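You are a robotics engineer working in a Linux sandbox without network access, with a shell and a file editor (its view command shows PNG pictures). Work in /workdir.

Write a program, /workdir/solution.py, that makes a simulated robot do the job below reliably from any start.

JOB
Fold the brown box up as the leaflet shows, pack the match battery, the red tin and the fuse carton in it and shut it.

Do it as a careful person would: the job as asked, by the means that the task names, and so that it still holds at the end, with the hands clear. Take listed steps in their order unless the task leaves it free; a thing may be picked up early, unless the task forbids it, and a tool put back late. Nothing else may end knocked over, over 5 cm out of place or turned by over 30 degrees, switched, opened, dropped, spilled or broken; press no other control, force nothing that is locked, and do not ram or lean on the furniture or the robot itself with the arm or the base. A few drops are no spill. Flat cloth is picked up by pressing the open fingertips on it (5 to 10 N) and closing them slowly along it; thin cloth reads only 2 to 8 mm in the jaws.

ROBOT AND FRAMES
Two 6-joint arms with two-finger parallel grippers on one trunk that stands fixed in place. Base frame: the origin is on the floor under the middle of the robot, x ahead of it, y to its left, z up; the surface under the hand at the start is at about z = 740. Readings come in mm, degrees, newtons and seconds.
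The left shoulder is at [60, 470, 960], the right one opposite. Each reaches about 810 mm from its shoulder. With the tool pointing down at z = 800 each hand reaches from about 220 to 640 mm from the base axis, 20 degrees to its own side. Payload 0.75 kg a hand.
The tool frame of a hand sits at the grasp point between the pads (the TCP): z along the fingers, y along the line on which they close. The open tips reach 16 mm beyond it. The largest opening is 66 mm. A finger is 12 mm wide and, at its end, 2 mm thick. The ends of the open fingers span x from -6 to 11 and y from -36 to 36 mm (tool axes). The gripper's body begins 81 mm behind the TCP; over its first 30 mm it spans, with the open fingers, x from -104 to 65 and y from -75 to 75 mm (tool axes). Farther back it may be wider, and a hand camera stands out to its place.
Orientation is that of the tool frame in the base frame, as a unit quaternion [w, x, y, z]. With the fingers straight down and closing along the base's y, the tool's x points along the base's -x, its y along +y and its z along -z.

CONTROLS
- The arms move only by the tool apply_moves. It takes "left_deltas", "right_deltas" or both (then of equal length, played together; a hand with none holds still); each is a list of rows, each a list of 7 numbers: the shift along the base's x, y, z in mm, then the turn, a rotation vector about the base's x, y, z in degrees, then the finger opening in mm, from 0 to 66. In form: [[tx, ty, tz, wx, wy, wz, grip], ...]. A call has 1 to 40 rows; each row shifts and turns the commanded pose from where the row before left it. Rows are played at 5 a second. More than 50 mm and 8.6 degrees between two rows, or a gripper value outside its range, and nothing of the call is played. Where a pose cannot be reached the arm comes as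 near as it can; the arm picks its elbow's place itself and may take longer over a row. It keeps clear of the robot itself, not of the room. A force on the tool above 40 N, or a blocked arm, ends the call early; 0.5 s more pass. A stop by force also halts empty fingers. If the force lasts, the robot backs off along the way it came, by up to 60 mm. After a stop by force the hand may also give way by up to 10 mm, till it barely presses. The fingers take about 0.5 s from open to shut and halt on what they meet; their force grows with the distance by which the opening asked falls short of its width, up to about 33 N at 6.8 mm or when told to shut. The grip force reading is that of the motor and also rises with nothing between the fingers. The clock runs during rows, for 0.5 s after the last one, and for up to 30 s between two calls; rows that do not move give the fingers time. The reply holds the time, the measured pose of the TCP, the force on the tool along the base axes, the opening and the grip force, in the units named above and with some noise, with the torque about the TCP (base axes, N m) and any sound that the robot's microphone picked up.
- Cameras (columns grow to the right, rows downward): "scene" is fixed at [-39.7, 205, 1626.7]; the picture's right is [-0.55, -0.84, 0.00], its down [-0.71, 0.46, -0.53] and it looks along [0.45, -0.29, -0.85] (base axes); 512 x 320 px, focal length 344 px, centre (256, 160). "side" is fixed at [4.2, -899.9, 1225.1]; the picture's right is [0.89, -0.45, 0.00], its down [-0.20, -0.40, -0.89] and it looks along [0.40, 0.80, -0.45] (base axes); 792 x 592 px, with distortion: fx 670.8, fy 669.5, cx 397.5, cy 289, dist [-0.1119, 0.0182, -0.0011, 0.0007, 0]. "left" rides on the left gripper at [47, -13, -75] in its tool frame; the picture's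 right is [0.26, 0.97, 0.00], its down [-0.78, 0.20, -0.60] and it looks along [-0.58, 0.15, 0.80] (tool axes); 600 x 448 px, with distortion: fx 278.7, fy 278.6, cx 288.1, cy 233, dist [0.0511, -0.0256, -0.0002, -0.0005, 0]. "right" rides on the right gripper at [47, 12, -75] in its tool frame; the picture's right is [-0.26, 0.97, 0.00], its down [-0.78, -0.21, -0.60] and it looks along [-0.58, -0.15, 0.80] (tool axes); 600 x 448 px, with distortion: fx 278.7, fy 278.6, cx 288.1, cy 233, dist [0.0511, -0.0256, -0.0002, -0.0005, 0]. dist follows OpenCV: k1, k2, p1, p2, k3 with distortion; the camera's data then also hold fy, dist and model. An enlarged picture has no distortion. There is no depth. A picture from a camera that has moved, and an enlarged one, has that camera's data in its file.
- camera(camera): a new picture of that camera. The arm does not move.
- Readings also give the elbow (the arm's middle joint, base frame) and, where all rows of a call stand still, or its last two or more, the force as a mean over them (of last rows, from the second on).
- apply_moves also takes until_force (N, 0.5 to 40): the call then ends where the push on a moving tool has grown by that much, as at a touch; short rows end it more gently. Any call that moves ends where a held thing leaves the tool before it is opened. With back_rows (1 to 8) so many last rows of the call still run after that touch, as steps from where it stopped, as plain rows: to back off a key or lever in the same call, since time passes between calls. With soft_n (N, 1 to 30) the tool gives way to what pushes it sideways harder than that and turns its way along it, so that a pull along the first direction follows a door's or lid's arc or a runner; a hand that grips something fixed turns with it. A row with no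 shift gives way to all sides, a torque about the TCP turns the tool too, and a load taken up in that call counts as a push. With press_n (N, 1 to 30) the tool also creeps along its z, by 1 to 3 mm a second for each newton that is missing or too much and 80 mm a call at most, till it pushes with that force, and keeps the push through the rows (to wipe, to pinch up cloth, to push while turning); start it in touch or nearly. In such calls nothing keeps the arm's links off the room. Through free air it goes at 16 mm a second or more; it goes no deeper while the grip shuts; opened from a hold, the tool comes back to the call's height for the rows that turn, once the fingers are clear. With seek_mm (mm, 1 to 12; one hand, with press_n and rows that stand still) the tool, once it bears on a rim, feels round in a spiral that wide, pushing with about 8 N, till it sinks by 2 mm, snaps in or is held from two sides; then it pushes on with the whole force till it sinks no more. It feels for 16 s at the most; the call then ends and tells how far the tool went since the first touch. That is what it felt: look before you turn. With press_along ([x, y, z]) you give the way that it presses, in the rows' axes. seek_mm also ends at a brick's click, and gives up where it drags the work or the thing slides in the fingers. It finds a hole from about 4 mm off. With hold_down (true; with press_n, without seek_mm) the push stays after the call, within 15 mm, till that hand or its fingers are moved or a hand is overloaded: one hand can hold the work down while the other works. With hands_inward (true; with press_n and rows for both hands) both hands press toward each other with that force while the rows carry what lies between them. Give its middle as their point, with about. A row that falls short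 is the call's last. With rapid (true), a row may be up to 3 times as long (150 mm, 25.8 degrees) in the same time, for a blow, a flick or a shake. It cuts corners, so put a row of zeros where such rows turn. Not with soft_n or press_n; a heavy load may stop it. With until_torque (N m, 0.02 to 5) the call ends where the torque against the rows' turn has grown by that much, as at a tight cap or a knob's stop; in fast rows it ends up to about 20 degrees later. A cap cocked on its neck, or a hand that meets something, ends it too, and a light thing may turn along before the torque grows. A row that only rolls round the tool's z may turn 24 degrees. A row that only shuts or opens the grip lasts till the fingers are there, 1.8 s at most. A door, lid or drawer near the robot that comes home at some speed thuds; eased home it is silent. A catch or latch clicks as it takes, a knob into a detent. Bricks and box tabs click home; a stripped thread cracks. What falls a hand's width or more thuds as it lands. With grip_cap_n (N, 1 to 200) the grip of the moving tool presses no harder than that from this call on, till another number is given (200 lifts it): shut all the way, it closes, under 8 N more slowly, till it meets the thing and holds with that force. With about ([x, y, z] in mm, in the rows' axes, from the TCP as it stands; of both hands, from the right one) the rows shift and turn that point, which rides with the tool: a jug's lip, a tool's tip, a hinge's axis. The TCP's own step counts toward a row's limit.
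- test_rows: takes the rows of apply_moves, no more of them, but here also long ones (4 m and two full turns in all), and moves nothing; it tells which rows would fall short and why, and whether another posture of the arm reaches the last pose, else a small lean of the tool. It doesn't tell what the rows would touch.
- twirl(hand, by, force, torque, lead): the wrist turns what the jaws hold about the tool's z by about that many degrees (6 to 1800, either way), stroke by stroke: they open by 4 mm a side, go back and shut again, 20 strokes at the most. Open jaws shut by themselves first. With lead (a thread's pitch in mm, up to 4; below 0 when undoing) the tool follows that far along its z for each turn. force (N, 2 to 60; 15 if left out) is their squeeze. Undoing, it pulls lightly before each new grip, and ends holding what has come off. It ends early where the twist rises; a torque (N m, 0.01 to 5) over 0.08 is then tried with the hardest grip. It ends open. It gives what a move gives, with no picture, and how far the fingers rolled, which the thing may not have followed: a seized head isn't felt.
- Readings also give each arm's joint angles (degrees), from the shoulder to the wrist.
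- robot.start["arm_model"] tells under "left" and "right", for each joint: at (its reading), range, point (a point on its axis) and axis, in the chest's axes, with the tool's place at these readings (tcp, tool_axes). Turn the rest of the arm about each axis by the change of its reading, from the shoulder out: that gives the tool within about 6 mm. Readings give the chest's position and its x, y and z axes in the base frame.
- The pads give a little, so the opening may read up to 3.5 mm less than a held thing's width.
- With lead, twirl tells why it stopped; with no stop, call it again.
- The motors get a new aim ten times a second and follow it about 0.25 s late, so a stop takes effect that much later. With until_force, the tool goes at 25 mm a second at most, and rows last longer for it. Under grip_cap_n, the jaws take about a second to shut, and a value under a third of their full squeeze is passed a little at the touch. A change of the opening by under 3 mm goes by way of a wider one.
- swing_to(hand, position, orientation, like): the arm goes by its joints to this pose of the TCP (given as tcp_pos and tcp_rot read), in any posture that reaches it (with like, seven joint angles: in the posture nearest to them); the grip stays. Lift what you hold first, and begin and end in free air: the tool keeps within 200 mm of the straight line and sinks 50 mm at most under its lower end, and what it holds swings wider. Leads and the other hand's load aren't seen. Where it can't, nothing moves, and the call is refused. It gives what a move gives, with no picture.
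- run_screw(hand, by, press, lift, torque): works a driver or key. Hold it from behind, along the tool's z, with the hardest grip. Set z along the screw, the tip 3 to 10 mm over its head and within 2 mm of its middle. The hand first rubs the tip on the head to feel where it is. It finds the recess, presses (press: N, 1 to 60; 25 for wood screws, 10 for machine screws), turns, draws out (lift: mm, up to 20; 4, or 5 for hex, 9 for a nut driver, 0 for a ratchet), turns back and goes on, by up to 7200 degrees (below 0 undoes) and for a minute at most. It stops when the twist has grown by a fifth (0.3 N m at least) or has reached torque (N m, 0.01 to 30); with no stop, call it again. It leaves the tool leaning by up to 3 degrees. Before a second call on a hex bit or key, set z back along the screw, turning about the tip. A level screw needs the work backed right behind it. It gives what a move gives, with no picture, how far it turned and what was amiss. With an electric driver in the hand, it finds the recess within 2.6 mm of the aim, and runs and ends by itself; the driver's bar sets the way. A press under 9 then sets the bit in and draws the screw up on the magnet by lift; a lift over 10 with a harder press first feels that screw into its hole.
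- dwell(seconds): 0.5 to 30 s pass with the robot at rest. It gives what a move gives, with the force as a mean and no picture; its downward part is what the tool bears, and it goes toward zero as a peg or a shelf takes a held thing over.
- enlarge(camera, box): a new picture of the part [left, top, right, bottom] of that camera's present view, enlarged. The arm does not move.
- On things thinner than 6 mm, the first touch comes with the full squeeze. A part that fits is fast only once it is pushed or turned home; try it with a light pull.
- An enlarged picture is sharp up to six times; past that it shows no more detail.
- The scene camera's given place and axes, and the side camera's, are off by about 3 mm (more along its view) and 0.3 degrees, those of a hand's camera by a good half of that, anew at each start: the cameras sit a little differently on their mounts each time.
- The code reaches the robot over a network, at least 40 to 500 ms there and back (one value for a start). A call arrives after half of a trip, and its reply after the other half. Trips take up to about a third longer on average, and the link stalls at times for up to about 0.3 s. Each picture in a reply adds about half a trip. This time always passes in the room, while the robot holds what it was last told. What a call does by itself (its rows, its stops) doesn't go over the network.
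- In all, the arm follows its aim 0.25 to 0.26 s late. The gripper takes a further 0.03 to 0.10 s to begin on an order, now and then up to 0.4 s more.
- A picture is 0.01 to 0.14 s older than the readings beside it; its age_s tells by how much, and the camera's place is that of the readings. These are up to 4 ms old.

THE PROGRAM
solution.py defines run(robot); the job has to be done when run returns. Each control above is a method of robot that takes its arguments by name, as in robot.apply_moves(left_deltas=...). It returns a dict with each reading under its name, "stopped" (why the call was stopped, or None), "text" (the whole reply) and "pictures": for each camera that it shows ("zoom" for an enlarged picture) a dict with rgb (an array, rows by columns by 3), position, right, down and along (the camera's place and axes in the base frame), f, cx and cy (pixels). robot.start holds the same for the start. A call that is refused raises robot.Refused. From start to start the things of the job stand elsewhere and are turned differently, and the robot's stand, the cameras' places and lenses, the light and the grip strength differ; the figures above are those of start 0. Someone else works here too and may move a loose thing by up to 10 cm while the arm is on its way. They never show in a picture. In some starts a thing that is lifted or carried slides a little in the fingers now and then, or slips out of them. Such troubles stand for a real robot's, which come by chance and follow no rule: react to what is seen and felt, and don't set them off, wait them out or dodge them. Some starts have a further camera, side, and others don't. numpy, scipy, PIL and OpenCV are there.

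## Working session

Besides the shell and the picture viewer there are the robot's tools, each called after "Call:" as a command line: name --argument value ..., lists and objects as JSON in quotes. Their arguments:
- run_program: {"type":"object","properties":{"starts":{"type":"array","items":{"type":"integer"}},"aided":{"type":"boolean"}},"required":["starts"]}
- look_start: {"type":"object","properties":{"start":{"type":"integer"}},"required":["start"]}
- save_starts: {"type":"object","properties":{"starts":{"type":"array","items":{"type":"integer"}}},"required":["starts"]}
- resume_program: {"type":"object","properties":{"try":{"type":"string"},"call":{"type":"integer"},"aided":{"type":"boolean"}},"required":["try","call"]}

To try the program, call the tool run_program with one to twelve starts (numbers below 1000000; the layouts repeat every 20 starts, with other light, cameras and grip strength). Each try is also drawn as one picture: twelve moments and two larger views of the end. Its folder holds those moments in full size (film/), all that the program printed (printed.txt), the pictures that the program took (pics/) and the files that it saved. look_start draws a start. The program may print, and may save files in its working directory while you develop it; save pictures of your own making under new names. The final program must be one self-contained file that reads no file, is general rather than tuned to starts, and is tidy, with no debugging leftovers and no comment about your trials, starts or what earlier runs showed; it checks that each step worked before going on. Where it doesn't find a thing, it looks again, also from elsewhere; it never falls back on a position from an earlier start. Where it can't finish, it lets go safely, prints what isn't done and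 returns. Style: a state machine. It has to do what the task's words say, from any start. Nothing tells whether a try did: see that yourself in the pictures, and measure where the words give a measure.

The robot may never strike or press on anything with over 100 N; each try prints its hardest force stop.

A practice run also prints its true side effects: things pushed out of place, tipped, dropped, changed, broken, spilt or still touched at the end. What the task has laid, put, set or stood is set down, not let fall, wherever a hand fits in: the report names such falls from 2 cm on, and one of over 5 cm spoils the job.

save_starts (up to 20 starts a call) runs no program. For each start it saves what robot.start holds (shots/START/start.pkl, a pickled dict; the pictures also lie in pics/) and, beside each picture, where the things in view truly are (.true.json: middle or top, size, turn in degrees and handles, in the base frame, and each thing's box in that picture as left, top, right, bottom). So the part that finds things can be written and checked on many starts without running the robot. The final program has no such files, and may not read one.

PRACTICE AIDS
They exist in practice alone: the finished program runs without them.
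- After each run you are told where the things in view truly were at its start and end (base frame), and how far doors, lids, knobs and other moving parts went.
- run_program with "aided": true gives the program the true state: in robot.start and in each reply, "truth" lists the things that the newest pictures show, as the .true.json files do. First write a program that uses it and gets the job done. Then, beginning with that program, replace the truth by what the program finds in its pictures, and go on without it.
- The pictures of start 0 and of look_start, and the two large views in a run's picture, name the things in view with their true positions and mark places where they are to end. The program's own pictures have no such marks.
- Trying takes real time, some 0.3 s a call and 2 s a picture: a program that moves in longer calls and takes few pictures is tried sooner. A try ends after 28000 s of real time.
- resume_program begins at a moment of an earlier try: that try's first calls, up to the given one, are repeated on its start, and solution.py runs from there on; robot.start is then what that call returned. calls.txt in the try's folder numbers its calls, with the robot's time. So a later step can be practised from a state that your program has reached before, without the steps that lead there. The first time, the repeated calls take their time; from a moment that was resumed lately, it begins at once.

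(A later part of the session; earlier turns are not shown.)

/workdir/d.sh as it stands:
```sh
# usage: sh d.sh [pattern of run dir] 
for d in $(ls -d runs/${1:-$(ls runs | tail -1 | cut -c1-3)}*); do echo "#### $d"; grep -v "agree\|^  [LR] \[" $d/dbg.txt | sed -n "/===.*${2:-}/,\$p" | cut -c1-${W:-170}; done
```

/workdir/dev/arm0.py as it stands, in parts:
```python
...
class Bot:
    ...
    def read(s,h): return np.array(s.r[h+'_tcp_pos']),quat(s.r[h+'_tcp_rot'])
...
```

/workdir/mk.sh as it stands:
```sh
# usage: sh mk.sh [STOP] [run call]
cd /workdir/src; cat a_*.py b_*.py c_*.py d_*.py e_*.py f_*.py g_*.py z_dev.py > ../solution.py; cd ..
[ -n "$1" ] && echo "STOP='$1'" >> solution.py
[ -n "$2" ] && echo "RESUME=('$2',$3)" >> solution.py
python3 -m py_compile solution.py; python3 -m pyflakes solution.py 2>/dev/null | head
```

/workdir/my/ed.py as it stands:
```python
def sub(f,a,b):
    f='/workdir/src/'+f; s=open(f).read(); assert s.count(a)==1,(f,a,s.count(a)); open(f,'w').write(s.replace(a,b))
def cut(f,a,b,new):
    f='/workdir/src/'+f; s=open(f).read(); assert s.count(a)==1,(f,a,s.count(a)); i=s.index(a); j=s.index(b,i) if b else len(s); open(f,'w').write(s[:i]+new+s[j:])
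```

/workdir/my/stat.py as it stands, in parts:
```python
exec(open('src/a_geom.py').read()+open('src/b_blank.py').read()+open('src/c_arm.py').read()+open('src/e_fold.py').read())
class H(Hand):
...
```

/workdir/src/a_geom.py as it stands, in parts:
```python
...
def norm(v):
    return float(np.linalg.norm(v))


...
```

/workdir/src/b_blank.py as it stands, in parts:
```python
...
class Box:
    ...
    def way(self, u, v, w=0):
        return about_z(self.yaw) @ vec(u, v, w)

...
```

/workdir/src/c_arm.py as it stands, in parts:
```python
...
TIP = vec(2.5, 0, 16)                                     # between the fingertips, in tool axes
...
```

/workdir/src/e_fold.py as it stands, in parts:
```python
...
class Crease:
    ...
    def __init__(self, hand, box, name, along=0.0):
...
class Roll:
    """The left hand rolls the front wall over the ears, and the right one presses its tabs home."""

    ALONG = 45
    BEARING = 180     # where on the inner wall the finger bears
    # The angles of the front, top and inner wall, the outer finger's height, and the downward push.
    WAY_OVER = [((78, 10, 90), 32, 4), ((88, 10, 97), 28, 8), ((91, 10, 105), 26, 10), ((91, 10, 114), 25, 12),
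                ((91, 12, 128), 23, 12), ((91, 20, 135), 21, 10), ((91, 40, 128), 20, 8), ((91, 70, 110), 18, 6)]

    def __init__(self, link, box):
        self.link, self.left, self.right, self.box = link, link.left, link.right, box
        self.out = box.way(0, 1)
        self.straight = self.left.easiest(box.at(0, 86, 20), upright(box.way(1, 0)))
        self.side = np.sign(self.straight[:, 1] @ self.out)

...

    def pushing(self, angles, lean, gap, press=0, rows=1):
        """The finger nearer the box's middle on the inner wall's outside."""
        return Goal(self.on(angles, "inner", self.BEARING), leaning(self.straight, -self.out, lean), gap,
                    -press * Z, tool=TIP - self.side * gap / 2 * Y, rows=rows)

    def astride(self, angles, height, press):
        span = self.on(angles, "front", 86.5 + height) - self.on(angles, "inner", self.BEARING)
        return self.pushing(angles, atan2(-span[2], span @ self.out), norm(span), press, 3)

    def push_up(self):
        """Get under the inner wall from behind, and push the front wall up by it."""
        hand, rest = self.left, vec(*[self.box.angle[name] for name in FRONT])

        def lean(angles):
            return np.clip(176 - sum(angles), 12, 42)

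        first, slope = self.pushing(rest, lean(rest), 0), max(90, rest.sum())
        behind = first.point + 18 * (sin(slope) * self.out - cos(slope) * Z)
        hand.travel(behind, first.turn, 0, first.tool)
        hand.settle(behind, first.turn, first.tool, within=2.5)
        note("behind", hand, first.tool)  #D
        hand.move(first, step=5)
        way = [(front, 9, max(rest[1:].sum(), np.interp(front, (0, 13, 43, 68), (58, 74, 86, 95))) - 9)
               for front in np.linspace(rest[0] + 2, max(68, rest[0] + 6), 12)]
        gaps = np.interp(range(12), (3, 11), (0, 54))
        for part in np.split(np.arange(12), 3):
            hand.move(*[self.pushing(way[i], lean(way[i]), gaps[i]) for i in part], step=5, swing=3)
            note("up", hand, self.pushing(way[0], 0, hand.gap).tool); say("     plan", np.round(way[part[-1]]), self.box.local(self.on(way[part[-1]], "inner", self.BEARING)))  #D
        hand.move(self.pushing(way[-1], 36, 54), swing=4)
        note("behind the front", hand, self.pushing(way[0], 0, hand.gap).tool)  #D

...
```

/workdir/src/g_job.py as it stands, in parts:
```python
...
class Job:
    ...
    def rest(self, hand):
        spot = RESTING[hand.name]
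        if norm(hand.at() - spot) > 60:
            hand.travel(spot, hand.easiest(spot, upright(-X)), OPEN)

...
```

Call:
resume_program --try "069_start9" --call 256 --aided true

```text
start 9: the program ran to its end; ended at 596 s after 50 calls; force stops 0; side effects: none; picture: runs/071_start9/film.png
truly, at the start (base frame, mm): brown box middle [422.0, -148.0, 741.0], turned 149.0 degrees; match battery middle [602.0, 150.0, 749.0], turned 8.0 degrees; brown box inside top [421.0, -149.0, 743.0], turned 149.0 degrees; red tin middle [600.0, 40.0, 751.0], turned 56.0 degrees; fuse carton middle [468.0, 115.0, 750.0], turned -58.0 degrees; brown box right back ear middle [256.0, -179.0, 741.0], turned to 0.0 degrees (shut 90.0, open 0.0); brown box back wall middle [364.0, -244.0, 741.0], turned to -0.0 degrees (shut 90.0, open 0.0); brown box right side middle [313.0, -83.0, 741.0], turned to 0.0 degrees (shut 90.0, open 0.0); brown box right lid wing middle [208.0, -279.0, 741.0], turned to 0.0 degrees (shut 90.0, open 0.0); brown box right front ear middle [371.0, 14.0, 741.0], turned to -0.0 degrees (shut 90.0, open 0.0); brown box lid middle [309.0, -336.0, 741.0], turned to 0.0 degrees (shut 90.0, open 0.0); brown box left back ear middle [474.0, -309.0, 741.0], turned to 0.0 degrees (shut 90.0, open 0.0); brown box front wall middle [480.0, -52.0, 741.0], turned to -0.0 degrees (shut 90.0, open 0.0); brown box left side middle [531.0, -213.0, 741.0], turned to 0.0 degrees (shut 90.0, open 0.0); brown box left lid wing middle [408.0, -399.0, 741.0], turned to 0.0 degrees (shut 90.0, open 0.0); brown box wall top middle [495.0, -27.0, 741.0], turned to -0.0 degrees (shut 90.0, open 0.0)
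truly, at the end (base frame, mm): brown box middle [369.0, -26.0, 741.0], turned 172.0 degrees; match battery middle [602.0, 150.0, 749.0], turned 8.0 degrees; brown box inside top [369.0, -28.0, 743.0], turned 172.0 degrees; red tin middle [600.0, 40.0, 751.0], turned 56.0 degrees; fuse carton middle [379.0, 272.0, 750.0], turned -1.0 degrees; brown box inner wall middle [384.0, 83.0, 809.0], turned to 65.7 degrees (shut 90.0, open 0.0); brown box wall top middle [386.0, 93.0, 784.0], turned to 1.5 degrees (shut 90.0, open 0.0); brown box right front ear middle [306.0, 70.0, 770.0], turned to 83.7 degrees (shut 90.0, open 0.0); brown box front wall middle [383.0, 76.0, 762.0], turned to 51.7 degrees (shut 90.0, open 0.0); brown box right side middle [265.0, -11.0, 767.0], turned to 82.7 degrees (shut 90.0, open 0.0); brown box left front ear middle [457.0, 49.0, 772.0], turned to 84.2 degrees (shut 90.0, open 0.0); brown box right back ear middle [281.0, -101.0, 770.0], turned to 83.3 degrees (shut 90.0, open 0.0); brown box left side middle [474.0, -41.0, 767.0], turned to 80.1 degrees (shut 90.0, open 0.0); brown box left back ear middle [434.0, -122.0, 772.0], turned to 84.2 degrees (shut 90.0, open 0.0); brown box back wall middle [353.0, -137.0, 742.0], turned to 0.0 degrees (shut 90.0, open 0.0); brown box lid middle [339.0, -243.0, 742.0], turned to -0.0 degrees (shut 90.0, open 0.0)
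truly, parts that move: brown box right back ear turns from 90 (shut) to 0 (open) degrees: 0 at the start, 0 to 83.4 on the way, 83.3 at the end; brown box back wall turns from 90 (shut) to 0 (open) degrees: -0 at the start, -0 to 0.5 on the way, 0 at the end; brown box right side turns from 90 (shut) to 0 (open) degrees: 0 at the start, 0 to 89.4 on the way, 82.7 at the end; brown box right lid wing turns from 90 (shut) to 0 (open) degrees: 0 at the start, 0 to 0.1 on the way, 0.1 at the end; brown box right front ear turns from 90 (shut) to 0 (open) degrees: -0 at the start, -0 to 108.4 on the way, 83.7 at the end; brown box lid turns from 90 (shut) to 0 (open) degrees: 0 at the start, -0.2 to 0 on the way, -0 at the end; brown box left back ear turns from 90 (shut) to 0 (open) degrees: 0 at the start, 0 to 84.3 on the way, 84.2 at the end; brown box front wall turns from 90 (shut) to 0 (open) degrees: -0 at the start, -0 to 90.4 on the way, 51.7 at the end
```

```bash
cd /workdir; W=190 sh d.sh
```

```text
#### runs/071_start9
===== 0 483.5 FRONT
4 490.9   pinched in [-3.  16.7] out [ 0.8 16.7] phi 0 F [2. 3. 2.] g 1.8 33.1 inner:42 nfe:83 ffe:84 ns:89 fs:80 nbe:83 fbe:84 | 378 -237 0
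5 494.7 R hauled [-94.3   0.8  19.8] F [ -2. -11.   7.] g 1.8 33.4  | 378 3 -5
6 495.5 R hauled [-100.1    1.    19.7] F [4. 8. 1.] g 1.8 32.9  | 373 4 -5
8 498.2   left in [-17.8  78.4] out [28.4 78. ] phi -1 F [-0. -1. -4.] g 44.3 0.1 ns:83 | 371 5 -5
19 528.1 LOOK 1 fs:81 ns:83 ffe:87 nfe:85 fbe:85 nbe:87 inner:44 | 368.9 -0.5 -5.5   TRUE inner:41 nfe:83 ffe:84 ns:83 fs:80 nbe:83 fbe:84 | 371 5 -5
24 544.8 R pressed [ -0.5 -36.1   5.8] F [ 5.  7. 12.] g 17.8 0.1  | 371 5 -5
26 548.2 L behind [ 45.4 188.7  24.2] F [ 0.  1. -4.] g 0.0 25.7  | 371 4 -5
28 552.6 L up [ 46.7 142.1  54.8] F [ 0.  2. -6.] g 0.0 25.8 inner:72 top:9 front:13 | 371 4 -5
     plan [20.  9. 68.] [ 45.  137.7  57.8]
29 555.0 L up [ 46.4 103.3  74.3] F [-5.  5.  4.] g 26.8 0.1 inner:79 front:42 | 371 4 -5
     plan [44.  9. 77.] [ 45.  105.4  70.5]
30 557.9 L up [45.3 75.2 67.7] F [-5.  6.  2.] g 54.1 0.0 inner:95 front:56 | 371 3 -5
     plan [68.  9. 86.] [45.  73.6 67.4]
31 559.8 L behind the front [43.6 69.6 66.6] F [2. 2. 5.] g 53.7 0.2 inner:99 ffe:85 | 370 3 -5
32 561.0 L roll [45.3 65.8 62.3] F [-2.  4.  7.] g 44.1 3.3 nfe:86 ffe:99 front:67 | 370 3 -5
     plan ((78, 10, 90), 32, 4) [45.  61.8 61. ] 43
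33 562.7 L roll [45.2 54.4 56.1] F [-4.  5. 12.] g 44.4 11.9 nfe:102 ffe:116 front:79 ns:84 fs:86 | 370 3 -5
     plan ((88, 10, 97), 28, 8) [45.  52.5 51.5] 43
34 563.9 L roll [45.  51.2 51.9] F [-7.  5. 17.] g 42.3 16.5 inner:104 nfe:108 top:5 ffe:124 front:84 ns:88 fs:91 | 370 3 -5
     plan ((91, 10, 105), 26, 10) [45.  51.6 45. ] 40
35 565.2 L roll [44.7 51.7 51.3] F [-8.  7. 20.] g 40.4 26.0 inner:108 top:2 | 370 3 -5
     plan ((91, 10, 114), 25, 12) [45.  54.3 40.1] 36
36 566.9 L roll [44.8 51.7 50.9] F [-10.   8.  24.] g 39.7 29.2  | 370 3 -5
     plan ((91, 12, 128), 23, 12) [45.  60.5 32.5] 28
37 568.2 L roll [44.9 51.5 50.4] F [-9.  9. 28.] g 38.8 28.1 ffe:122 | 370 3 -5
     plan ((91, 20, 135), 21, 10) [45.  67.3 27. ] 21
38 570.0 L roll [44.7 51.  50.2] F [-10.   9.  26.] g 38.0 32.7 inner:112 nfe:89 top:-2 front:86 ns:84 | 371 3 -5
     plan ((91, 40, 128), 20, 8) [45.  72.8 23. ] 15
39 571.2 L roll [44.7 50.3 49.8] F [-13.  11.  29.] g 38.7 33.3  | 371 3 -5
     plan ((91, 70, 110), 18, 6) [45.  78.2 19.1] 9
40 572.4 L rolled [44.7 68.6 49.4] F [-6.  3. 27.] g 38.7 33.2 inner:111 front:88 | 371 3 -5
50 595.6 LOOK 2 fs:81 ns:83 ffe:86 nfe:84 fbe:85 nbe:86 front:51 top:-1 inner:69 | 366.7 -31.2 -8.4   TRUE inner:66 nfe:84 ffe:84 front:52 ns:83 fs:80 nbe:83 fbe:84 | 369 -26 -8
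===== 50 595.6 FRONT
```

```bash
cd /workdir && python3 - <<'E'
exec(open('/workdir/my/ed.py').read())
cut('e_fold.py',"    # The angles of the front, top and inner wall, the outer","    def __init__(self, link, box):\n        self.link, self.left, self.right, self.box = link, link.left, link.right, box",'''    # The angles of the front, top and inner wall, the outer finger's height, the push down and inward.
    WAY_OVER = [((70, 7, 78), 38, 2, 4), ((82, 5, 70), 38, 2, 6), ((93, 5, 66), 38, 2, 8),
                ((92, 8, 84), 33, 6, 7), ((92, 10, 100), 28, 10, 6), ((91, 10, 114), 25, 12, 4),
                ((91, 12, 128), 23, 12, 2), ((91, 20, 135), 21, 10, 0), ((91, 40, 128), 20, 8, 0),
                ((91, 70, 110), 18, 6, 0)]

''')
sub('e_fold.py',"def pushing(self, angles, lean, gap, press=0, rows=1):","def pushing(self, angles, lean, gap, force=(0, 0, 0), rows=1):")
sub('e_fold.py',"                    -press * Z, tool=TIP - self.side","                    force, tool=TIP - self.side")
sub('e_fold.py',"def astride(self, angles, height, press):","def astride(self, angles, height, down, inward):")
sub('e_fold.py',"span @ self.out), norm(span), press, 3)","span @ self.out), norm(span),\n                            -down * Z - inward * self.out, 3)")
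sub('e_fold.py',"(0, 13, 43, 68), (58, 74, 86, 95))","(0, 13, 43), (58, 74, 86))")
sub('e_fold.py',"max(68, rest[0] + 6)","max(60, rest[0] + 6)")
sub('e_fold.py',"self.pushing(way[-1], 36, 54)","self.pushing(way[-1], 42, 56)")
E
sh mk.sh FAR_WING 069_start9 256
```

```text
(no output)
```

Call:
resume_program --try "069_start9" --call 256 --aided true

```text
start 9: the program ran to its end; ended at 596 s after 56 calls; force stops 0; side effects: none; picture: runs/072_start9/film.png
truly, at the start (base frame, mm): brown box middle [422.0, -148.0, 741.0], turned 149.0 degrees; match battery middle [602.0, 150.0, 749.0], turned 8.0 degrees; brown box inside top [421.0, -149.0, 743.0], turned 149.0 degrees; red tin middle [600.0, 40.0, 751.0], turned 56.0 degrees; fuse carton middle [468.0, 115.0, 750.0], turned -58.0 degrees; brown box right back ear middle [256.0, -179.0, 741.0], turned to 0.0 degrees (shut 90.0, open 0.0); brown box back wall middle [364.0, -244.0, 741.0], turned to -0.0 degrees (shut 90.0, open 0.0); brown box right side middle [313.0, -83.0, 741.0], turned to 0.0 degrees (shut 90.0, open 0.0); brown box right lid wing middle [208.0, -279.0, 741.0], turned to 0.0 degrees (shut 90.0, open 0.0); brown box right front ear middle [371.0, 14.0, 741.0], turned to -0.0 degrees (shut 90.0, open 0.0); brown box lid middle [309.0, -336.0, 741.0], turned to 0.0 degrees (shut 90.0, open 0.0); brown box left back ear middle [474.0, -309.0, 741.0], turned to 0.0 degrees (shut 90.0, open 0.0); brown box front wall middle [480.0, -52.0, 741.0], turned to -0.0 degrees (shut 90.0, open 0.0); brown box left side middle [531.0, -213.0, 741.0], turned to 0.0 degrees (shut 90.0, open 0.0); brown box left lid wing middle [408.0, -399.0, 741.0], turned to 0.0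 degrees (shut 90.0, open 0.0); brown box wall top middle [495.0, -27.0, 741.0], turned to -0.0 degrees (shut 90.0, open 0.0)
truly, at the end (base frame, mm): brown box middle [381.0, -7.0, 741.0], turned 173.0 degrees; match battery middle [602.0, 150.0, 749.0], turned 8.0 degrees; brown box inside top [381.0, -9.0, 743.0], turned 173.0 degrees; red tin middle [600.0, 40.0, 751.0], turned 56.0 degrees; fuse carton middle [379.0, 272.0, 750.0], turned -1.0 degrees; brown box inner wall middle [394.0, 94.0, 803.0], turned to 72.3 degrees (shut 90.0, open 0.0); brown box wall top middle [396.0, 112.0, 784.0], turned to 17.5 degrees (shut 90.0, open 0.0); brown box right front ear middle [317.0, 88.0, 770.0], turned to 83.7 degrees (shut 90.0, open 0.0); brown box right side middle [277.0, 6.0, 767.0], turned to 82.7 degrees (shut 90.0, open 0.0); brown box front wall middle [394.0, 95.0, 761.0], turned to 50.7 degrees (shut 90.0, open 0.0); brown box right back ear middle [294.0, -83.0, 770.0], turned to 83.1 degrees (shut 90.0, open 0.0); brown box left front ear middle [469.0, 69.0, 772.0], turned to 84.2 degrees (shut 90.0, open 0.0); brown box left side middle [486.0, -21.0, 767.0], turned to 80.1 degrees (shut 90.0, open 0.0); brown box left back ear middle [448.0, -103.0, 772.0], turned to 83.9 degrees (shut 90.0, open 0.0); brown box back wall middle [367.0, -119.0, 741.0], turned to -0.0 degrees (shut 90.0, open 0.0); brown box lid middle [354.0, -225.0, 741.0], turned to 0.0 degrees (shut 90.0, open 0.0)
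truly, parts that move: brown box right back ear turns from 90 (shut) to 0 (open) degrees: 0 at the start, 0 to 83.4 on the way, 83.1 at the end; brown box back wall turns from 90 (shut) to 0 (open) degrees: -0 at the start, -0 to 0.1 on the way, -0 at the end; brown box right side turns from 90 (shut) to 0 (open) degrees: 0 at the start, 0 to 89.2 on the way, 82.7 at the end; brown box right lid wing turns from 90 (shut) to 0 (open) degrees: 0 at the start, 0 to 0.1 on the way, 0.1 at the end; brown box right front ear turns from 90 (shut) to 0 (open) degrees: -0 at the start, -0 to 112.7 on the way, 83.7 at the end; brown box lid turns from 90 (shut) to 0 (open) degrees: 0 at the start, -0.1 to 0 on the way, 0 at the end; brown box left back ear turns from 90 (shut) to 0 (open) degrees: 0 at the start, 0 to 84.3 on the way, 83.9 at the end; brown box front wall turns from 90 (shut) to 0 (open) degrees: -0 at the start, -0 to 93.2 on the way, 50.7 at the end
```

```bash
cd /workdir; W=190 sh d.sh | tail -n +10
```

```text
30 554.4 L up [ 46.2 146.5  51.8] F [ 0.  3. -5.] g 0.1 25.7 inner:68 top:8 front:12 | 374 7 -5
     plan [18.  9. 67.] [ 45.  140.4  55.8]
31 556.3 L up [ 46.3 111.5  71.6] F [-6.  6.  2.] g 27.0 0.1 inner:79 top:10 front:36 | 374 7 -5
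     plan [39.  9. 75.] [ 45.  112.5  69.2]
32 558.1 L up [45.9 85.  75.6] F [-1.  3. -0.] g 53.9 0.1 inner:83 front:53 | 374 7 -5
     plan [60.  9. 77.] [45.  85.8 73.3]
33 559.3 L behind the front [44.  85.3 75.3] F [3. 2. 4.] g 56.1 0.1 inner:88 front:48 | 374 7 -5
34 560.5 L roll [44.9 71.5 75.9] F [2. 3. 4.] g 45.2 1.9 inner:76 nfe:86 top:6 front:71 | 375 5 -5
     plan ((70, 7, 78), 38, 2, 4) [45.  73.9 72.6] 45
35 562.3 L roll [35.  55.  68.1] F [2. 3. 1.] g 47.6 2.4 nfe:89 ffe:89 front:88 ns:81 | 375 5 -5
     plan ((82, 5, 70), 38, 2, 6) [45.  61.8 74.2] 47
36 564.0 L roll [35.  45.9 63. ] F [-1.  8. -0.] g 49.2 4.2 nfe:113 ffe:106 front:93 | 375 5 -5
     plan ((93, 5, 66), 38, 2, 8) [45.  49.1 70.5] 48
   >> 37 stopped in row 3 (left hand): the held thing left the tool; the commanded pose is now the measured one
38 566.8 L roll [38.5 42.1 58.4] F [-4.  5.  5.] g 46.1 5.1 inner:88 nfe:90 ffe:91 front:90 | 376 1 -6
     plan ((92, 8, 84), 33, 6, 7) [45.  47.9 58.3] 46
   >> 39 stopped in row 3 (left hand): the held thing left the tool; the commanded pose is now the measured one
40 569.3 L roll [38.9 39.3 54.8] F [-5.  5.  6.] g 42.1 0.9 inner:94 top:9 | 376 -5 -6
     plan ((92, 10, 100), 28, 10, 6) [45.  49.7 47.3] 41
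41 570.5 L roll [39.1 41.6 51.2] F [-6.  1. 11.] g 36.7 6.6 inner:101 | 376 -5 -6
     plan ((91, 10, 114), 25, 12, 4) [45.  54.3 40.1] 36
42 572.4 L roll [40.7 46.6 48.4] F [-6.  3. 18.] g 29.0 6.1 inner:107 top:11 fs:82 | 376 -6 -6
     plan ((91, 12, 128), 23, 12, 2) [45.  60.5 32.5] 28
43 573.6 L roll [41.  49.5 45.7] F [-7.  1. 17.] g 25.3 28.8 inner:112 top:14 ns:83 | 377 -6 -6
     plan ((91, 20, 135), 21, 10, 0) [45.  67.3 27. ] 21
44 574.8 L roll [41.1 51.6 43.1] F [-9.  2. 16.] g 22.7 27.9 inner:115 top:19 fs:84 | 377 -6 -6
     plan ((91, 40, 128), 20, 8, 0) [45.  72.8 23. ] 15
45 576.1 L roll [41.1 54.  40.5] F [-9.  1. 16.] g 20.3 27.5 inner:117 top:26 ns:85 | 377 -6 -6
     plan ((91, 70, 110), 18, 6, 0) [45.  78.2 19.1] 9
46 577.4 L rolled [44.1 65.7 39.9] F [-9.  4. 12.] g 17.8 25.2 inner:120 top:28 fs:86 | 378 -5 -7
56 596.1 LOOK 2 fs:81 ns:83 ffe:86 nfe:85 fbe:85 nbe:86 front:49 top:21 inner:70 | 378.8 -12.5 -7.8   TRUE inner:72 nfe:84 top:18 ffe:84 front:51 ns:83 fs:80 nbe:83 fbe:84 | 381 -7 -7
===== 56 596.1 FRONT
```

```bash
cd /workdir && ls && wc -l src/*.py && cat mk.sh && cat d.sh
```

```text
__pycache__
d.sh
dbg.txt
dev
mk.sh
my
pics
runs
sheet.py
shots
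solution.py
src
src_lid_ok
src_prevision
start0
   85 src/a_geom.py
  140 src/b_blank.py
  318 src/c_arm.py
  303 src/d_sight.py
  342 src/e_fold.py
  195 src/f_pack.py
  385 src/g_job.py
    7 src/t1.py
    7 src/t2.py
    7 src/t3.py
   12 src/t4.py
   11 src/t5.py
   10 src/t6.py
   10 src/t7.py
    8 src/t8.py
   62 src/z_dev.py
 1902 total
# usage: sh mk.sh [STOP] [run call]
cd /workdir/src; cat a_*.py b_*.py c_*.py d_*.py e_*.py f_*.py g_*.py z_dev.py > ../solution.py; cd ..
[ -n "$1" ] && echo "STOP='$1'" >> solution.py
[ -n "$2" ] && echo "RESUME=('$2',$3)" >> solution.py
python3 -m py_compile solution.py; python3 -m pyflakes solution.py 2>/dev/null | head
# usage: sh d.sh [pattern of run dir] 
for d in $(ls -d runs/${1:-$(ls runs | tail -1 | cut -c1-3)}*); do echo "#### $d"; grep -v "agree\|^  [LR] \[" $d/dbg.txt | sed -n "/===.*${2:-}/,\$p" | cut -c1-${W:-170}; done
```

```bash
cd /workdir && cat src/a_geom.py src/b_blank.py src/c_arm.py
```

```text
"""Fold the brown box, pack the battery, the tin and the carton in it, and shut it.

Lengths are in mm, angles in degrees and forces in N, in the base frame unless told otherwise.
"""
import re
from collections import Counter
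from contextlib import suppress
from dataclasses import dataclass, field, replace
from enum import Enum

import cv2
import numpy as np
from scipy import ndimage
from scipy.spatial.transform import Rotation

X, Y, Z = np.eye(3)
TABLE = 740.0


class Trouble(Exception):
    """A step that cannot be finished."""


# ---------------------------------------------------------------- geometry

def vec(*values):
    return np.array(values, float)


def norm(v):
    return float(np.linalg.norm(v))


def unit(v):
    return np.asarray(v, float) / norm(v)


def cos(angle):
    return np.cos(np.radians(angle))


def sin(angle):
    return np.sin(np.radians(angle))


def atan2(y, x):
    return np.degrees(np.arctan2(y, x))


def wrap(angle, period=360):
    return (angle + period / 2) % period - period / 2


def turn_by(rotation_vector):
    return cv2.Rodrigues(np.radians(np.asarray(rotation_vector, float)))[0]


def turn_vector(matrix):
    return Rotation.from_matrix(matrix).as_rotvec(degrees=True)


def about_z(angle):
    c, s = cos(angle), sin(angle)
    return np.array([[c, -s, 0], [s, c, 0], [0, 0, 1]])


def about_y(angle):
    c, s = cos(angle), sin(angle)
    return np.array([[c, 0, s], [0, 1, 0], [-s, 0, c]])


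def level(azimuth):
    return vec(cos(azimuth), sin(azimuth), 0)


def upright(x_axis):
    """The tool pointing straight down, with its x along x_axis."""
    x = unit(np.asarray(x_axis, float) * [1, 1, 0])
    return np.column_stack([x, np.cross(-Z, x), -Z])


def leaning(turn, toward, angle):
    """The tool at `turn`, tipped so that its fingers point by `angle` toward a level direction."""
    return turn_by(angle * np.cross(unit(toward), Z)) @ turn


# ---------------------------------------------------------------- the blank
# Box frame: u across the box, v toward its front wall, w up from the table.

CARD = 3.0


def mirrored(outline):
    return [(-u, v) for u, v in outline[::-1]]


def symmetric(half):
    return half + mirrored(half)


@dataclass
class Panel:
    parent: str
    pivot: tuple      # a point of its crease on the flat blank
    outward: tuple    # the way that it extends from the crease
    outline: list

    @property
    def length(self):
        """From the pivot straight out to the edge."""
        points = np.array(self.outline) - self.pivot
        out, aside = points @ self.outward, points @ (-self.outward[1], self.outward[0])
        return max(np.interp(0, *zip(*sorted([(aside[i - 1], out[i - 1]), (aside[i], out[i])])))
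                   for i in range(len(out)) if aside[i - 1] * aside[i] < 0)


SIDE = [(101.5, -83), (152, -83), (152, 83), (101.5, 83)]
FRONT_EAR = [(104.5, 83), (150, 83), (150, 124), (140.3, 143.5), (104.5, 143.5)]
BACK_EAR = [(104.5, -83), (104.5, -141), (140.3, -141), (150, -121.5), (150, -83)]
WING = [(97, -295), (139.3, -277.5), (139.3, -190.5), (131, -174), (124, -162), (114, -151),
        (104, -144.5), (97, -143.5)]
PANELS = {
    "base": Panel(None, (0, 0), (0, 1), symmetric([(101.5, -86.5), (101.5, 86.5)])),
    "far side": Panel("base", (101.5, 0), (1, 0), SIDE),
    "near side": Panel("base", (-101.5, 0), (-1, 0), mirrored(SIDE)),
    "far front ear": Panel("far side", (127, 83), (0, 1), FRONT_EAR),
    "near front ear": Panel("near side", (-127, 83), (0, 1), mirrored(FRONT_EAR)),
    "far back ear": Panel("far side", (127, -83), (0, -1), BACK_EAR),
    "near back ear": Panel("near side", (-127, -83), (0, -1), mirrored(BACK_EAR)),
    "front": Panel("base", (0, 86.5), (0, 1), symmetric([(102.5, 86.5), (102.5, 137.5)])),
    "top": Panel("front", (0, 137.5), (0, 1), symmetric([(98.5, 137.5), (98.5, 144.4)])),
    "inner": Panel("top", (0, 144.4), (0, 1), symmetric(
        [(98.5, 144.4), (95.7, 194), (73.5, 194), (71.5, 197.3), (41, 197.3), (39, 194)])),
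    "back": Panel("base", (0, -86.5), (0, -1), symmetric([(101.5, -137.6), (101.5, -86.5)])),
    "lid": Panel("back", (0, -137.6), (0, -1), symmetric([(97, -301), (97, -137.6)])),
    "far wing": Panel("lid", (97, -232), (1, 0), WING),
    "near wing": Panel("lid", (-97, -232), (-1, 0), mirrored(WING)),
    "flap": Panel("lid", (0, -301), (0, -1), symmetric([(80, -344), (91.5, -301)])),
}


@dataclass
class Box:
    centre: np.ndarray    # the middle of the base's underside
    yaw: float
    angle: dict = field(default_factory=lambda: dict.fromkeys(PANELS, 0.0))

    def way(self, u, v, w=0):
        return about_z(self.yaw) @ vec(u, v, w)

    def at(self, u, v, w=0):
        return self.centre + self.way(u, v, w)

    def local(self, point):
        return (point - self.centre) @ about_z(self.yaw)

    def moved(self, centre, yaw):
        return Box(vec(*centre[:2], self.centre[2]), yaw, dict(self.angle))

    def frames(self):
        """For each panel the turn and shift that take the flat blank's points to their places."""
        frames = {"base": (about_z(self.yaw), self.centre)}
        for name, panel in PANELS.items():
            if panel.parent:
                turn, shift = frames[panel.parent]
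                pivot = vec(*panel.pivot, CARD / 2)
                fold = turn_by(self.angle[name] * vec(panel.outward[1], -panel.outward[0], 0))
                frames[name] = turn @ fold, shift + turn @ (pivot - fold @ pivot)
        return frames

    def on(self, name, u, v, w=CARD / 2):
        turn, shift = self.frames()[name]
        return shift + turn @ vec(u, v, w)

    def corners(self):
        """The corners of every panel."""
        return [shift + np.array([(u, v, CARD / 2) for u, v in PANELS[name].outline]) @ turn.T
                for name, (turn, shift) in self.frames().items()]

    def bent(self, **angles):
        return Box(self.centre, self.yaw, {**self.angle, **angles})

    @staticmethod
    def shades(view):
        """How much each pixel speaks for lying on the box, and for lying beside it."""
        return view.card - view.mat, view.mat - view.card


# ---------------------------------------------------------------- the things to pack

@dataclass
class Item:
    name: str
    size: tuple               # length, width and height
    colour: str
    berth: tuple              # its place in the box
    centre: np.ndarray = None  # the middle of its underside
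    yaw: float = 0.0           # the way that its length lies

    @property
    def round(self):
        return self.size[0] == self.size[1]

    def moved(self, centre, yaw):
        return replace(self, centre=vec(*centre[:2], self.centre[2]), yaw=yaw)

    @property
    def footprint(self):
        ring = ([level(angle) for angle in range(0, 360, 20)] if self.round
                else [X + Y, Y - X, -X - Y, X - Y])
        return self.centre + (np.array(ring) * self.size / 2) @ about_z(self.yaw).T

    def corners(self):
        """The corners of every face."""
        low = self.footprint
        high = low + self.size[2] * Z
        return [high] + [np.array([low[i - 1], low[i], high[i], high[i - 1]]) for i in range(len(low))]

    def shades(self, view):
        """How much each pixel speaks for lying on the item, and for lying beside it."""
        own = getattr(view, self.colour)
        labelled = own if self.colour == "plain" else 1.5 * own + .2 * view.plain
        ground = view.mat + view.card
        return labelled - ground - (view.red + view.yellow) * (1 - own), ground - own


# ---------------------------------------------------------------- arms

JOINTS = [0, 1, 3, 4, 5, 6]                               # the readings that belong to real joints
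JOINT_RANGE = vec([-175, 175], [-104, 69], [22, 178], [-175, 175], [-105, 124], [-172, 172])
JOINT_SLACK = vec(.15, .65, .42, .2, .3, .22)             # how far friction lets a joint trail
JOINT_STIFFNESS = vec(90, 330, 300, 35, 150, 10)          # N m per radian
UPPER_ARM, FOREARM, WRIST = vec(59.55, 0, 300), 300.0, 200.0
TIP = vec(2.5, 0, 16)                                     # between the fingertips, in tool axes
OPEN = 66.0
FULL_GRIP = 200

# A hand's errors: of its joint readings, of its shoulder's place, of its camera's place and aim,
# and the pixels by which its pictures make the card look wider.
OFFSETS, STAND, MOUNT, AIM, BLOOM = slice(0, 6), slice(6, 9), slice(9, 12), slice(12, 15), 15
ERROR_SPREAD = vec(1.2, .7, .7, 3, 3, 3, 6, 6, 2, 1.2, 1.2, 2, .25, .25, .1, 1)


@dataclass
class Goal:
    """The tool's point `tool` at `point`; what is left out stays as it is.

    The tool then pushes with `force` at its point `bearing` and twists with `torque` (N m).
    """
    point: np.ndarray = None
    turn: np.ndarray = None
    grip: float = None
    force: np.ndarray = (0, 0, 0)
    torque: np.ndarray = (0, 0, 0)
    tool: np.ndarray = tuple(TIP)
    bearing: np.ndarray = None
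    rows: int = 1


class Arm:
    """Kinematics and elasticity of one arm."""

    def __init__(self, name, model, chest):
        self.name = name
        self.sign = 1 if name == "right" else -1
        self.shoulder = chest + vec(*model["point"][0][:2], 0)

    def chain(self, q):
        """The tool's place and turn, and a point and the axis of each joint."""
        s = self.sign
        waist = about_z(s * q[0])
        elbow = self.shoulder + waist @ about_y(q[1]) @ UPPER_ARM
        forearm = waist @ about_y(q[1] + q[2])
        wrist = elbow + FOREARM * forearm[:, 2]
        rolled = forearm @ about_z(s * q[3])
        turn = rolled @ about_y(q[4]) @ about_z(s * q[5])
        points = np.array([self.shoulder, self.shoulder, elbow, wrist, wrist, wrist])
        axes = np.array([s * Z, waist[:, 1], waist[:, 1], s * forearm[:, 2], rolled[:, 1],
                         s * turn[:, 2]])
        return wrist + WRIST * turn[:, 2], turn, points, axes

    def forward(self, q):
        return self.chain(q)[:2]

    def inverse(self, place, turn):
        """The joint angles for a pose of the TCP, or None where it is too far."""
        d = place - WRIST * turn[:, 2] - self.shoulder
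        upper, crook = norm(UPPER_ARM), atan2(UPPER_ARM[0], UPPER_ARM[2])
        c = (d @ d - upper ** 2 - FOREARM ** 2) / (2 * upper * FOREARM)
        if abs(c) > 1:
            return None
        bend, waist = np.degrees(np.arccos(c)), atan2(d[1], d[0])
        lift = (atan2(norm(d[:2]), d[2]) - crook
                - atan2(FOREARM * sin(bend), upper + FOREARM * cos(bend)))
        m = (about_z(waist) @ about_y(lift + bend + crook)).T @ turn
        return vec(self.sign * waist, lift, bend + crook, self.sign * atan2(m[1, 2], m[0, 2]),
                   atan2(norm(m[:2, 2]), m[2, 2]), self.sign * atan2(m[2, 1], -m[2, 0]))

    def give(self, q, point, force, torque):
        """By how much the joints' aims must lead to push and twist like this at a point."""
        _, _, points, axes = self.chain(q)
        moments = np.cross((point - points) / 1000, force) + torque
        return np.degrees((axes * moments).sum(1) / JOINT_STIFFNESS)


class Hand(Arm):
    """Moves one arm, allowing for its joints' offsets, softness and friction."""

    def __init__(self, link, name):
        start = link.robot.start
        super().__init__(name, start["arm_model"][name], vec(*start["chest position"]).round(-1))
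        self.link = link
        self.errors = np.zeros(len(ERROR_SPREAD))
        self.grip = min(OPEN, self.gap)
        self.run = np.zeros(6)            # each joint's last travel in one direction
        self.aim = self.strain = self.lead = self.command = None
        self.reckon(self.load())

    def reading(self, what):
        return self.link.reply[f"{self.name}_{what}"]

    @property
    def gap(self):
        return self.reading("finger_gap")

    @property
    def squeeze(self):
        return self.reading("gripper_force")

    @property
    def pinches(self):
        """Whether there is card between the shut fingers."""
        return .8 < self.gap < 12

    @property
    def force(self):
        return vec(*self.reading("force"))

    @property
    def read_pose(self):
        w, x, y, z = self.reading("tcp_rot")
        return vec(*self.reading("tcp_pos")), Rotation.from_quat([x, y, z, w]).as_matrix()

    @property
    def joints(self):
        read = vec(*self.reading("joint angles"))[JOINTS]
        finer = self.inverse(*self.read_pose)
        return finer if finer is not None and abs(finer - read).max() < 1.5 else read

    def actual(self, joints, errors=None):
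        """Where the tool truly is at these joint readings."""
        errors = self.errors if errors is None else errors
        place, turn = self.forward(joints + errors[OFFSETS])
        return place + errors[STAND], turn

    def solve(self, point, turn, tool=TIP):
        """The joint readings at which the tool's point truly lies there, or None."""
        q = self.inverse(point - turn @ tool - self.errors[STAND], turn)
        return None if q is None else q - self.errors[OFFSETS]

    @property
    def pose(self):
        return self.actual(self.joints)

    def at(self, tool=TIP):
        place, turn = self.pose
        return place + turn @ tool

    def load(self):
        """How far the joints' aims lead them, going by the force reading."""
        q = self.joints
        return self.give(q, self.forward(q)[0], -self.force, -vec(*self.reading("torque")))

    def reckon(self, lead, strain=0):
        """Take the arm to be where it reads, its aim leading by friction and strain."""
        self.aim, self.lead, self.strain = self.joints, lead + np.zeros(6), strain + np.zeros(6)
        self.command = self.aim + self.lead + self.strain

    @staticmethod
    def leeway(q):
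        """How far the joints are from the ends of their ranges, and the elbow from straight."""
        return -np.inf if q is None else min(*(q - JOINT_RANGE[:, 0]), *(JOINT_RANGE[:, 1] - q))

    def reaches(self, point, turn, margin=3, tool=TIP):
        return self.leeway(self.solve(point, turn, tool)) > margin

    def leaned_to_reach(self, points, turn, tool=TIP):
        """The turn, tipped away from the shoulder by as much as it takes to reach all points."""
        away = (np.mean(points, 0) - self.shoulder) * [1, 1, 0]
        for angle in range(0, 55, 3):
            tipped = self.easiest(points[0], leaning(turn, away, angle))
            if all(self.reaches(point, tipped, 6, tool) for point in points):
                return tipped
        raise Trouble(f"the {self.name} hand cannot reach {np.round(points[0])}")

    def steps(self, goal, step, swing):
        """Joint readings on the way to a goal: a straight way, where the joints' ranges allow it."""
        q0 = self.aim
        place, turn0 = self.actual(q0)
        point0 = place + turn0 @ goal.tool
        point1 = point0 if goal.point is None else goal.point
        turn1 = turn0 if goal.turn is None else goal.turn
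        q1 = self.solve(point1, turn1, goal.tool)
        if q1 is None:
            raise Trouble(f"the {self.name} hand cannot reach {np.round(point1)}")
        change = turn_vector(turn1 @ turn0.T)
        wide = min(abs(q1[5] - q0[5]), abs(q1[5] - q0[5] + q1[3] - q0[3])) > 100
        angle = max(norm(change), abs(q1[5] - q0[5]) if wide else 0)
        count = int(max(goal.rows, np.ceil(norm(point1 - point0) / step), np.ceil(angle / swing)))
        parts = np.arange(1, count + 1) / count
        by_joints = q0 + (q1 - q0) * parts[:, None]
        straight = [self.solve(point0 + (point1 - point0) * part,
                               self.actual(q)[1] if wide else turn_by(change * part) @ turn0, goal.tool)
                    for part, q in zip(parts, by_joints)]
        margin = min(2, self.leeway(q0), self.leeway(q1)) - 1
        return zip(parts, straight if all(self.leeway(q) > margin for q in straight) else by_joints)

    def rows(self, goals, step, swing, friction):
        """The rows for some goals, and for each row the goal that it serves."""
        rows, owners = [], []
        place, turn = self.forward(self.command)
        self.run = np.zeros(6)
        for number, goal in enumerate(goals):
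            self.grip = self.grip if goal.grip is None else float(np.clip(goal.grip, 0, OPEN))
            bearing = goal.tool if goal.bearing is None else goal.bearing
            strain0, lead0 = self.strain, self.lead
            for part, aim in self.steps(goal, step, swing):
                q = aim + self.errors[OFFSETS]
                tcp, axes = self.forward(q)
                wanted = self.give(q, tcp + axes @ bearing, vec(*goal.force), vec(*goal.torque))
                strain = strain0 + (wanted - strain0) * part
                change = aim + strain - self.aim - self.strain
                self.run = np.where(self.run * change < 0, change, self.run + change)
                if friction:
                    self.lead = np.clip(self.lead + 8 * change,
                                        np.minimum(-JOINT_SLACK, .7 * self.lead),
                                        np.maximum(JOINT_SLACK, .7 * self.lead))
                else:
                    self.lead = lead0 * (1 - part)
                self.aim, self.strain, self.command = aim, strain, aim + strain + self.lead
                next_place, next_turn = self.forward(self.command)
                shift, change = next_place - place, turn_vector(next_turn @ turn.T)
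                count = int(max(1, np.ceil(norm(shift) / 49), np.ceil(norm(change) / 8.5)))
                rows += [[*(shift / count).tolist(), *(change / count).tolist(), self.grip]] * count
                owners += [number] * count
                place, turn = next_place, next_turn
        return rows, owners

    def push(self, *goals, step=30, swing=6, friction=False, persist=False, **options):
        """Go on from the last goal, in touch with something. Tells whether all rows ran.

        With `persist`, a panel that slides out of the fingers does not end the move.
        """
        for _ in range(4):
            rows, owners = self.rows(goals, step, swing, friction)
            played = self.link.play(self, rows, **options)
            if played == len(rows):
                return True
            self.reckon(self.load())
            if not (persist and self.link.lost_hold):
                break
            goals = goals[owners[played]:]
        return False

    def bear(self, *goals, **options):
        """Like push, but from where the tool is and with the force that it feels now."""
        self.reckon(0, self.load())
        return self.push(*goals, **options)

    def move(self, *goals, **options):
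        """Move through free air."""
        done = self.push(*goals, friction=True, **options)
        if done:
            trailing = np.clip(self.command - self.joints, -JOINT_SLACK, JOINT_SLACK)
            self.reckon(np.where(abs(self.run) > 3 * JOINT_SLACK, JOINT_SLACK * np.sign(self.run),
                                 trailing))
        return done

    def settle(self, point, turn, tool=TIP, within=1.5):
        """Move through free air, and correct until the tool is there."""
        for _ in range(4):
            self.move(Goal(point, turn, tool=tool))
            if norm(self.at(tool) - point) < within:
                break

    def easiest(self, point, turn):
        """Of a turn and the same one with the fingers swapped, that with the wrist less wound up."""
        def winding(choice):
            q = self.solve(point, choice)
            return np.inf if q is None else abs(q[5])
        return min(turn, turn @ about_z(180), key=winding)

    def over(self, height):
        """The goal of rising to a height, and of drawing in as far as it takes to reach that."""
        place, turn = self.actual(self.aim)
        point, home = vec(*(place + turn @ TIP)[:2], height), unit((self.shoulder - place) * [1, 1, 0])
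        back = next((back for back in range(0, 100, 5) if self.reaches(point + back * home, turn, 0)), 0)
        return Goal(point + back * home)

    def rise(self, height):
        if self.at()[2] < height:
            self.reckon(self.load())
            self.move(self.over(height))

    def travel(self, point, turn, grip=None, tool=TIP):
        """Go up, across and down to a point."""
        clear = self.link.clear_height
        goals = [self.over(clear)] if self.at()[2] < clear - 15 else []
        goals += [Goal(vec(*point[:2], max(clear, point[2])), turn, grip, tool=tool), Goal(point, tool=tool)]
        self.move(*goals, step=40, swing=8, grip_cap_n=FULL_GRIP)

    def let_go(self, grip=None, rise=3):
        """Stop pressing, and open the fingers."""
        self.bear(Goal(self.at() + rise * Z, rows=2), Goal(grip=grip, rows=2), grip_cap_n=FULL_GRIP)

    def stay(self, seconds):
        self.link.reply = self.link.robot.dwell(seconds=seconds)


class Link:
    """The robot and its newest readings."""

    def __init__(self, robot):
        self.robot = robot
        self.reply = robot.start
        self.clear_height = TABLE + 85        # fingertips pass over the box at this height
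        self.clicks = 0
        self.left, self.right = Hand(self, "left"), Hand(self, "right")

    @property
    def lost_hold(self):
        return "left the tool" in self.reply["text"]

    def play(self, hand, rows, **options):
        """Tells how many rows were done."""
        for first in range(0, len(rows), 40):
            self.reply = self.robot.apply_moves(
                **{f"{hand.name}_deltas": rows[first:first + 40]}, **options)
            self.clicks += "".join(re.findall(r"heard:.*", self.reply["text"])).count("click")
            if self.reply["stopped"] or "out of reach" in self.reply["text"]:
                row = re.search(r"row (\d+)", self.reply["text"])
                return min(len(rows), first + int(row[1])) - 1 if row else first
        return len(rows)
```

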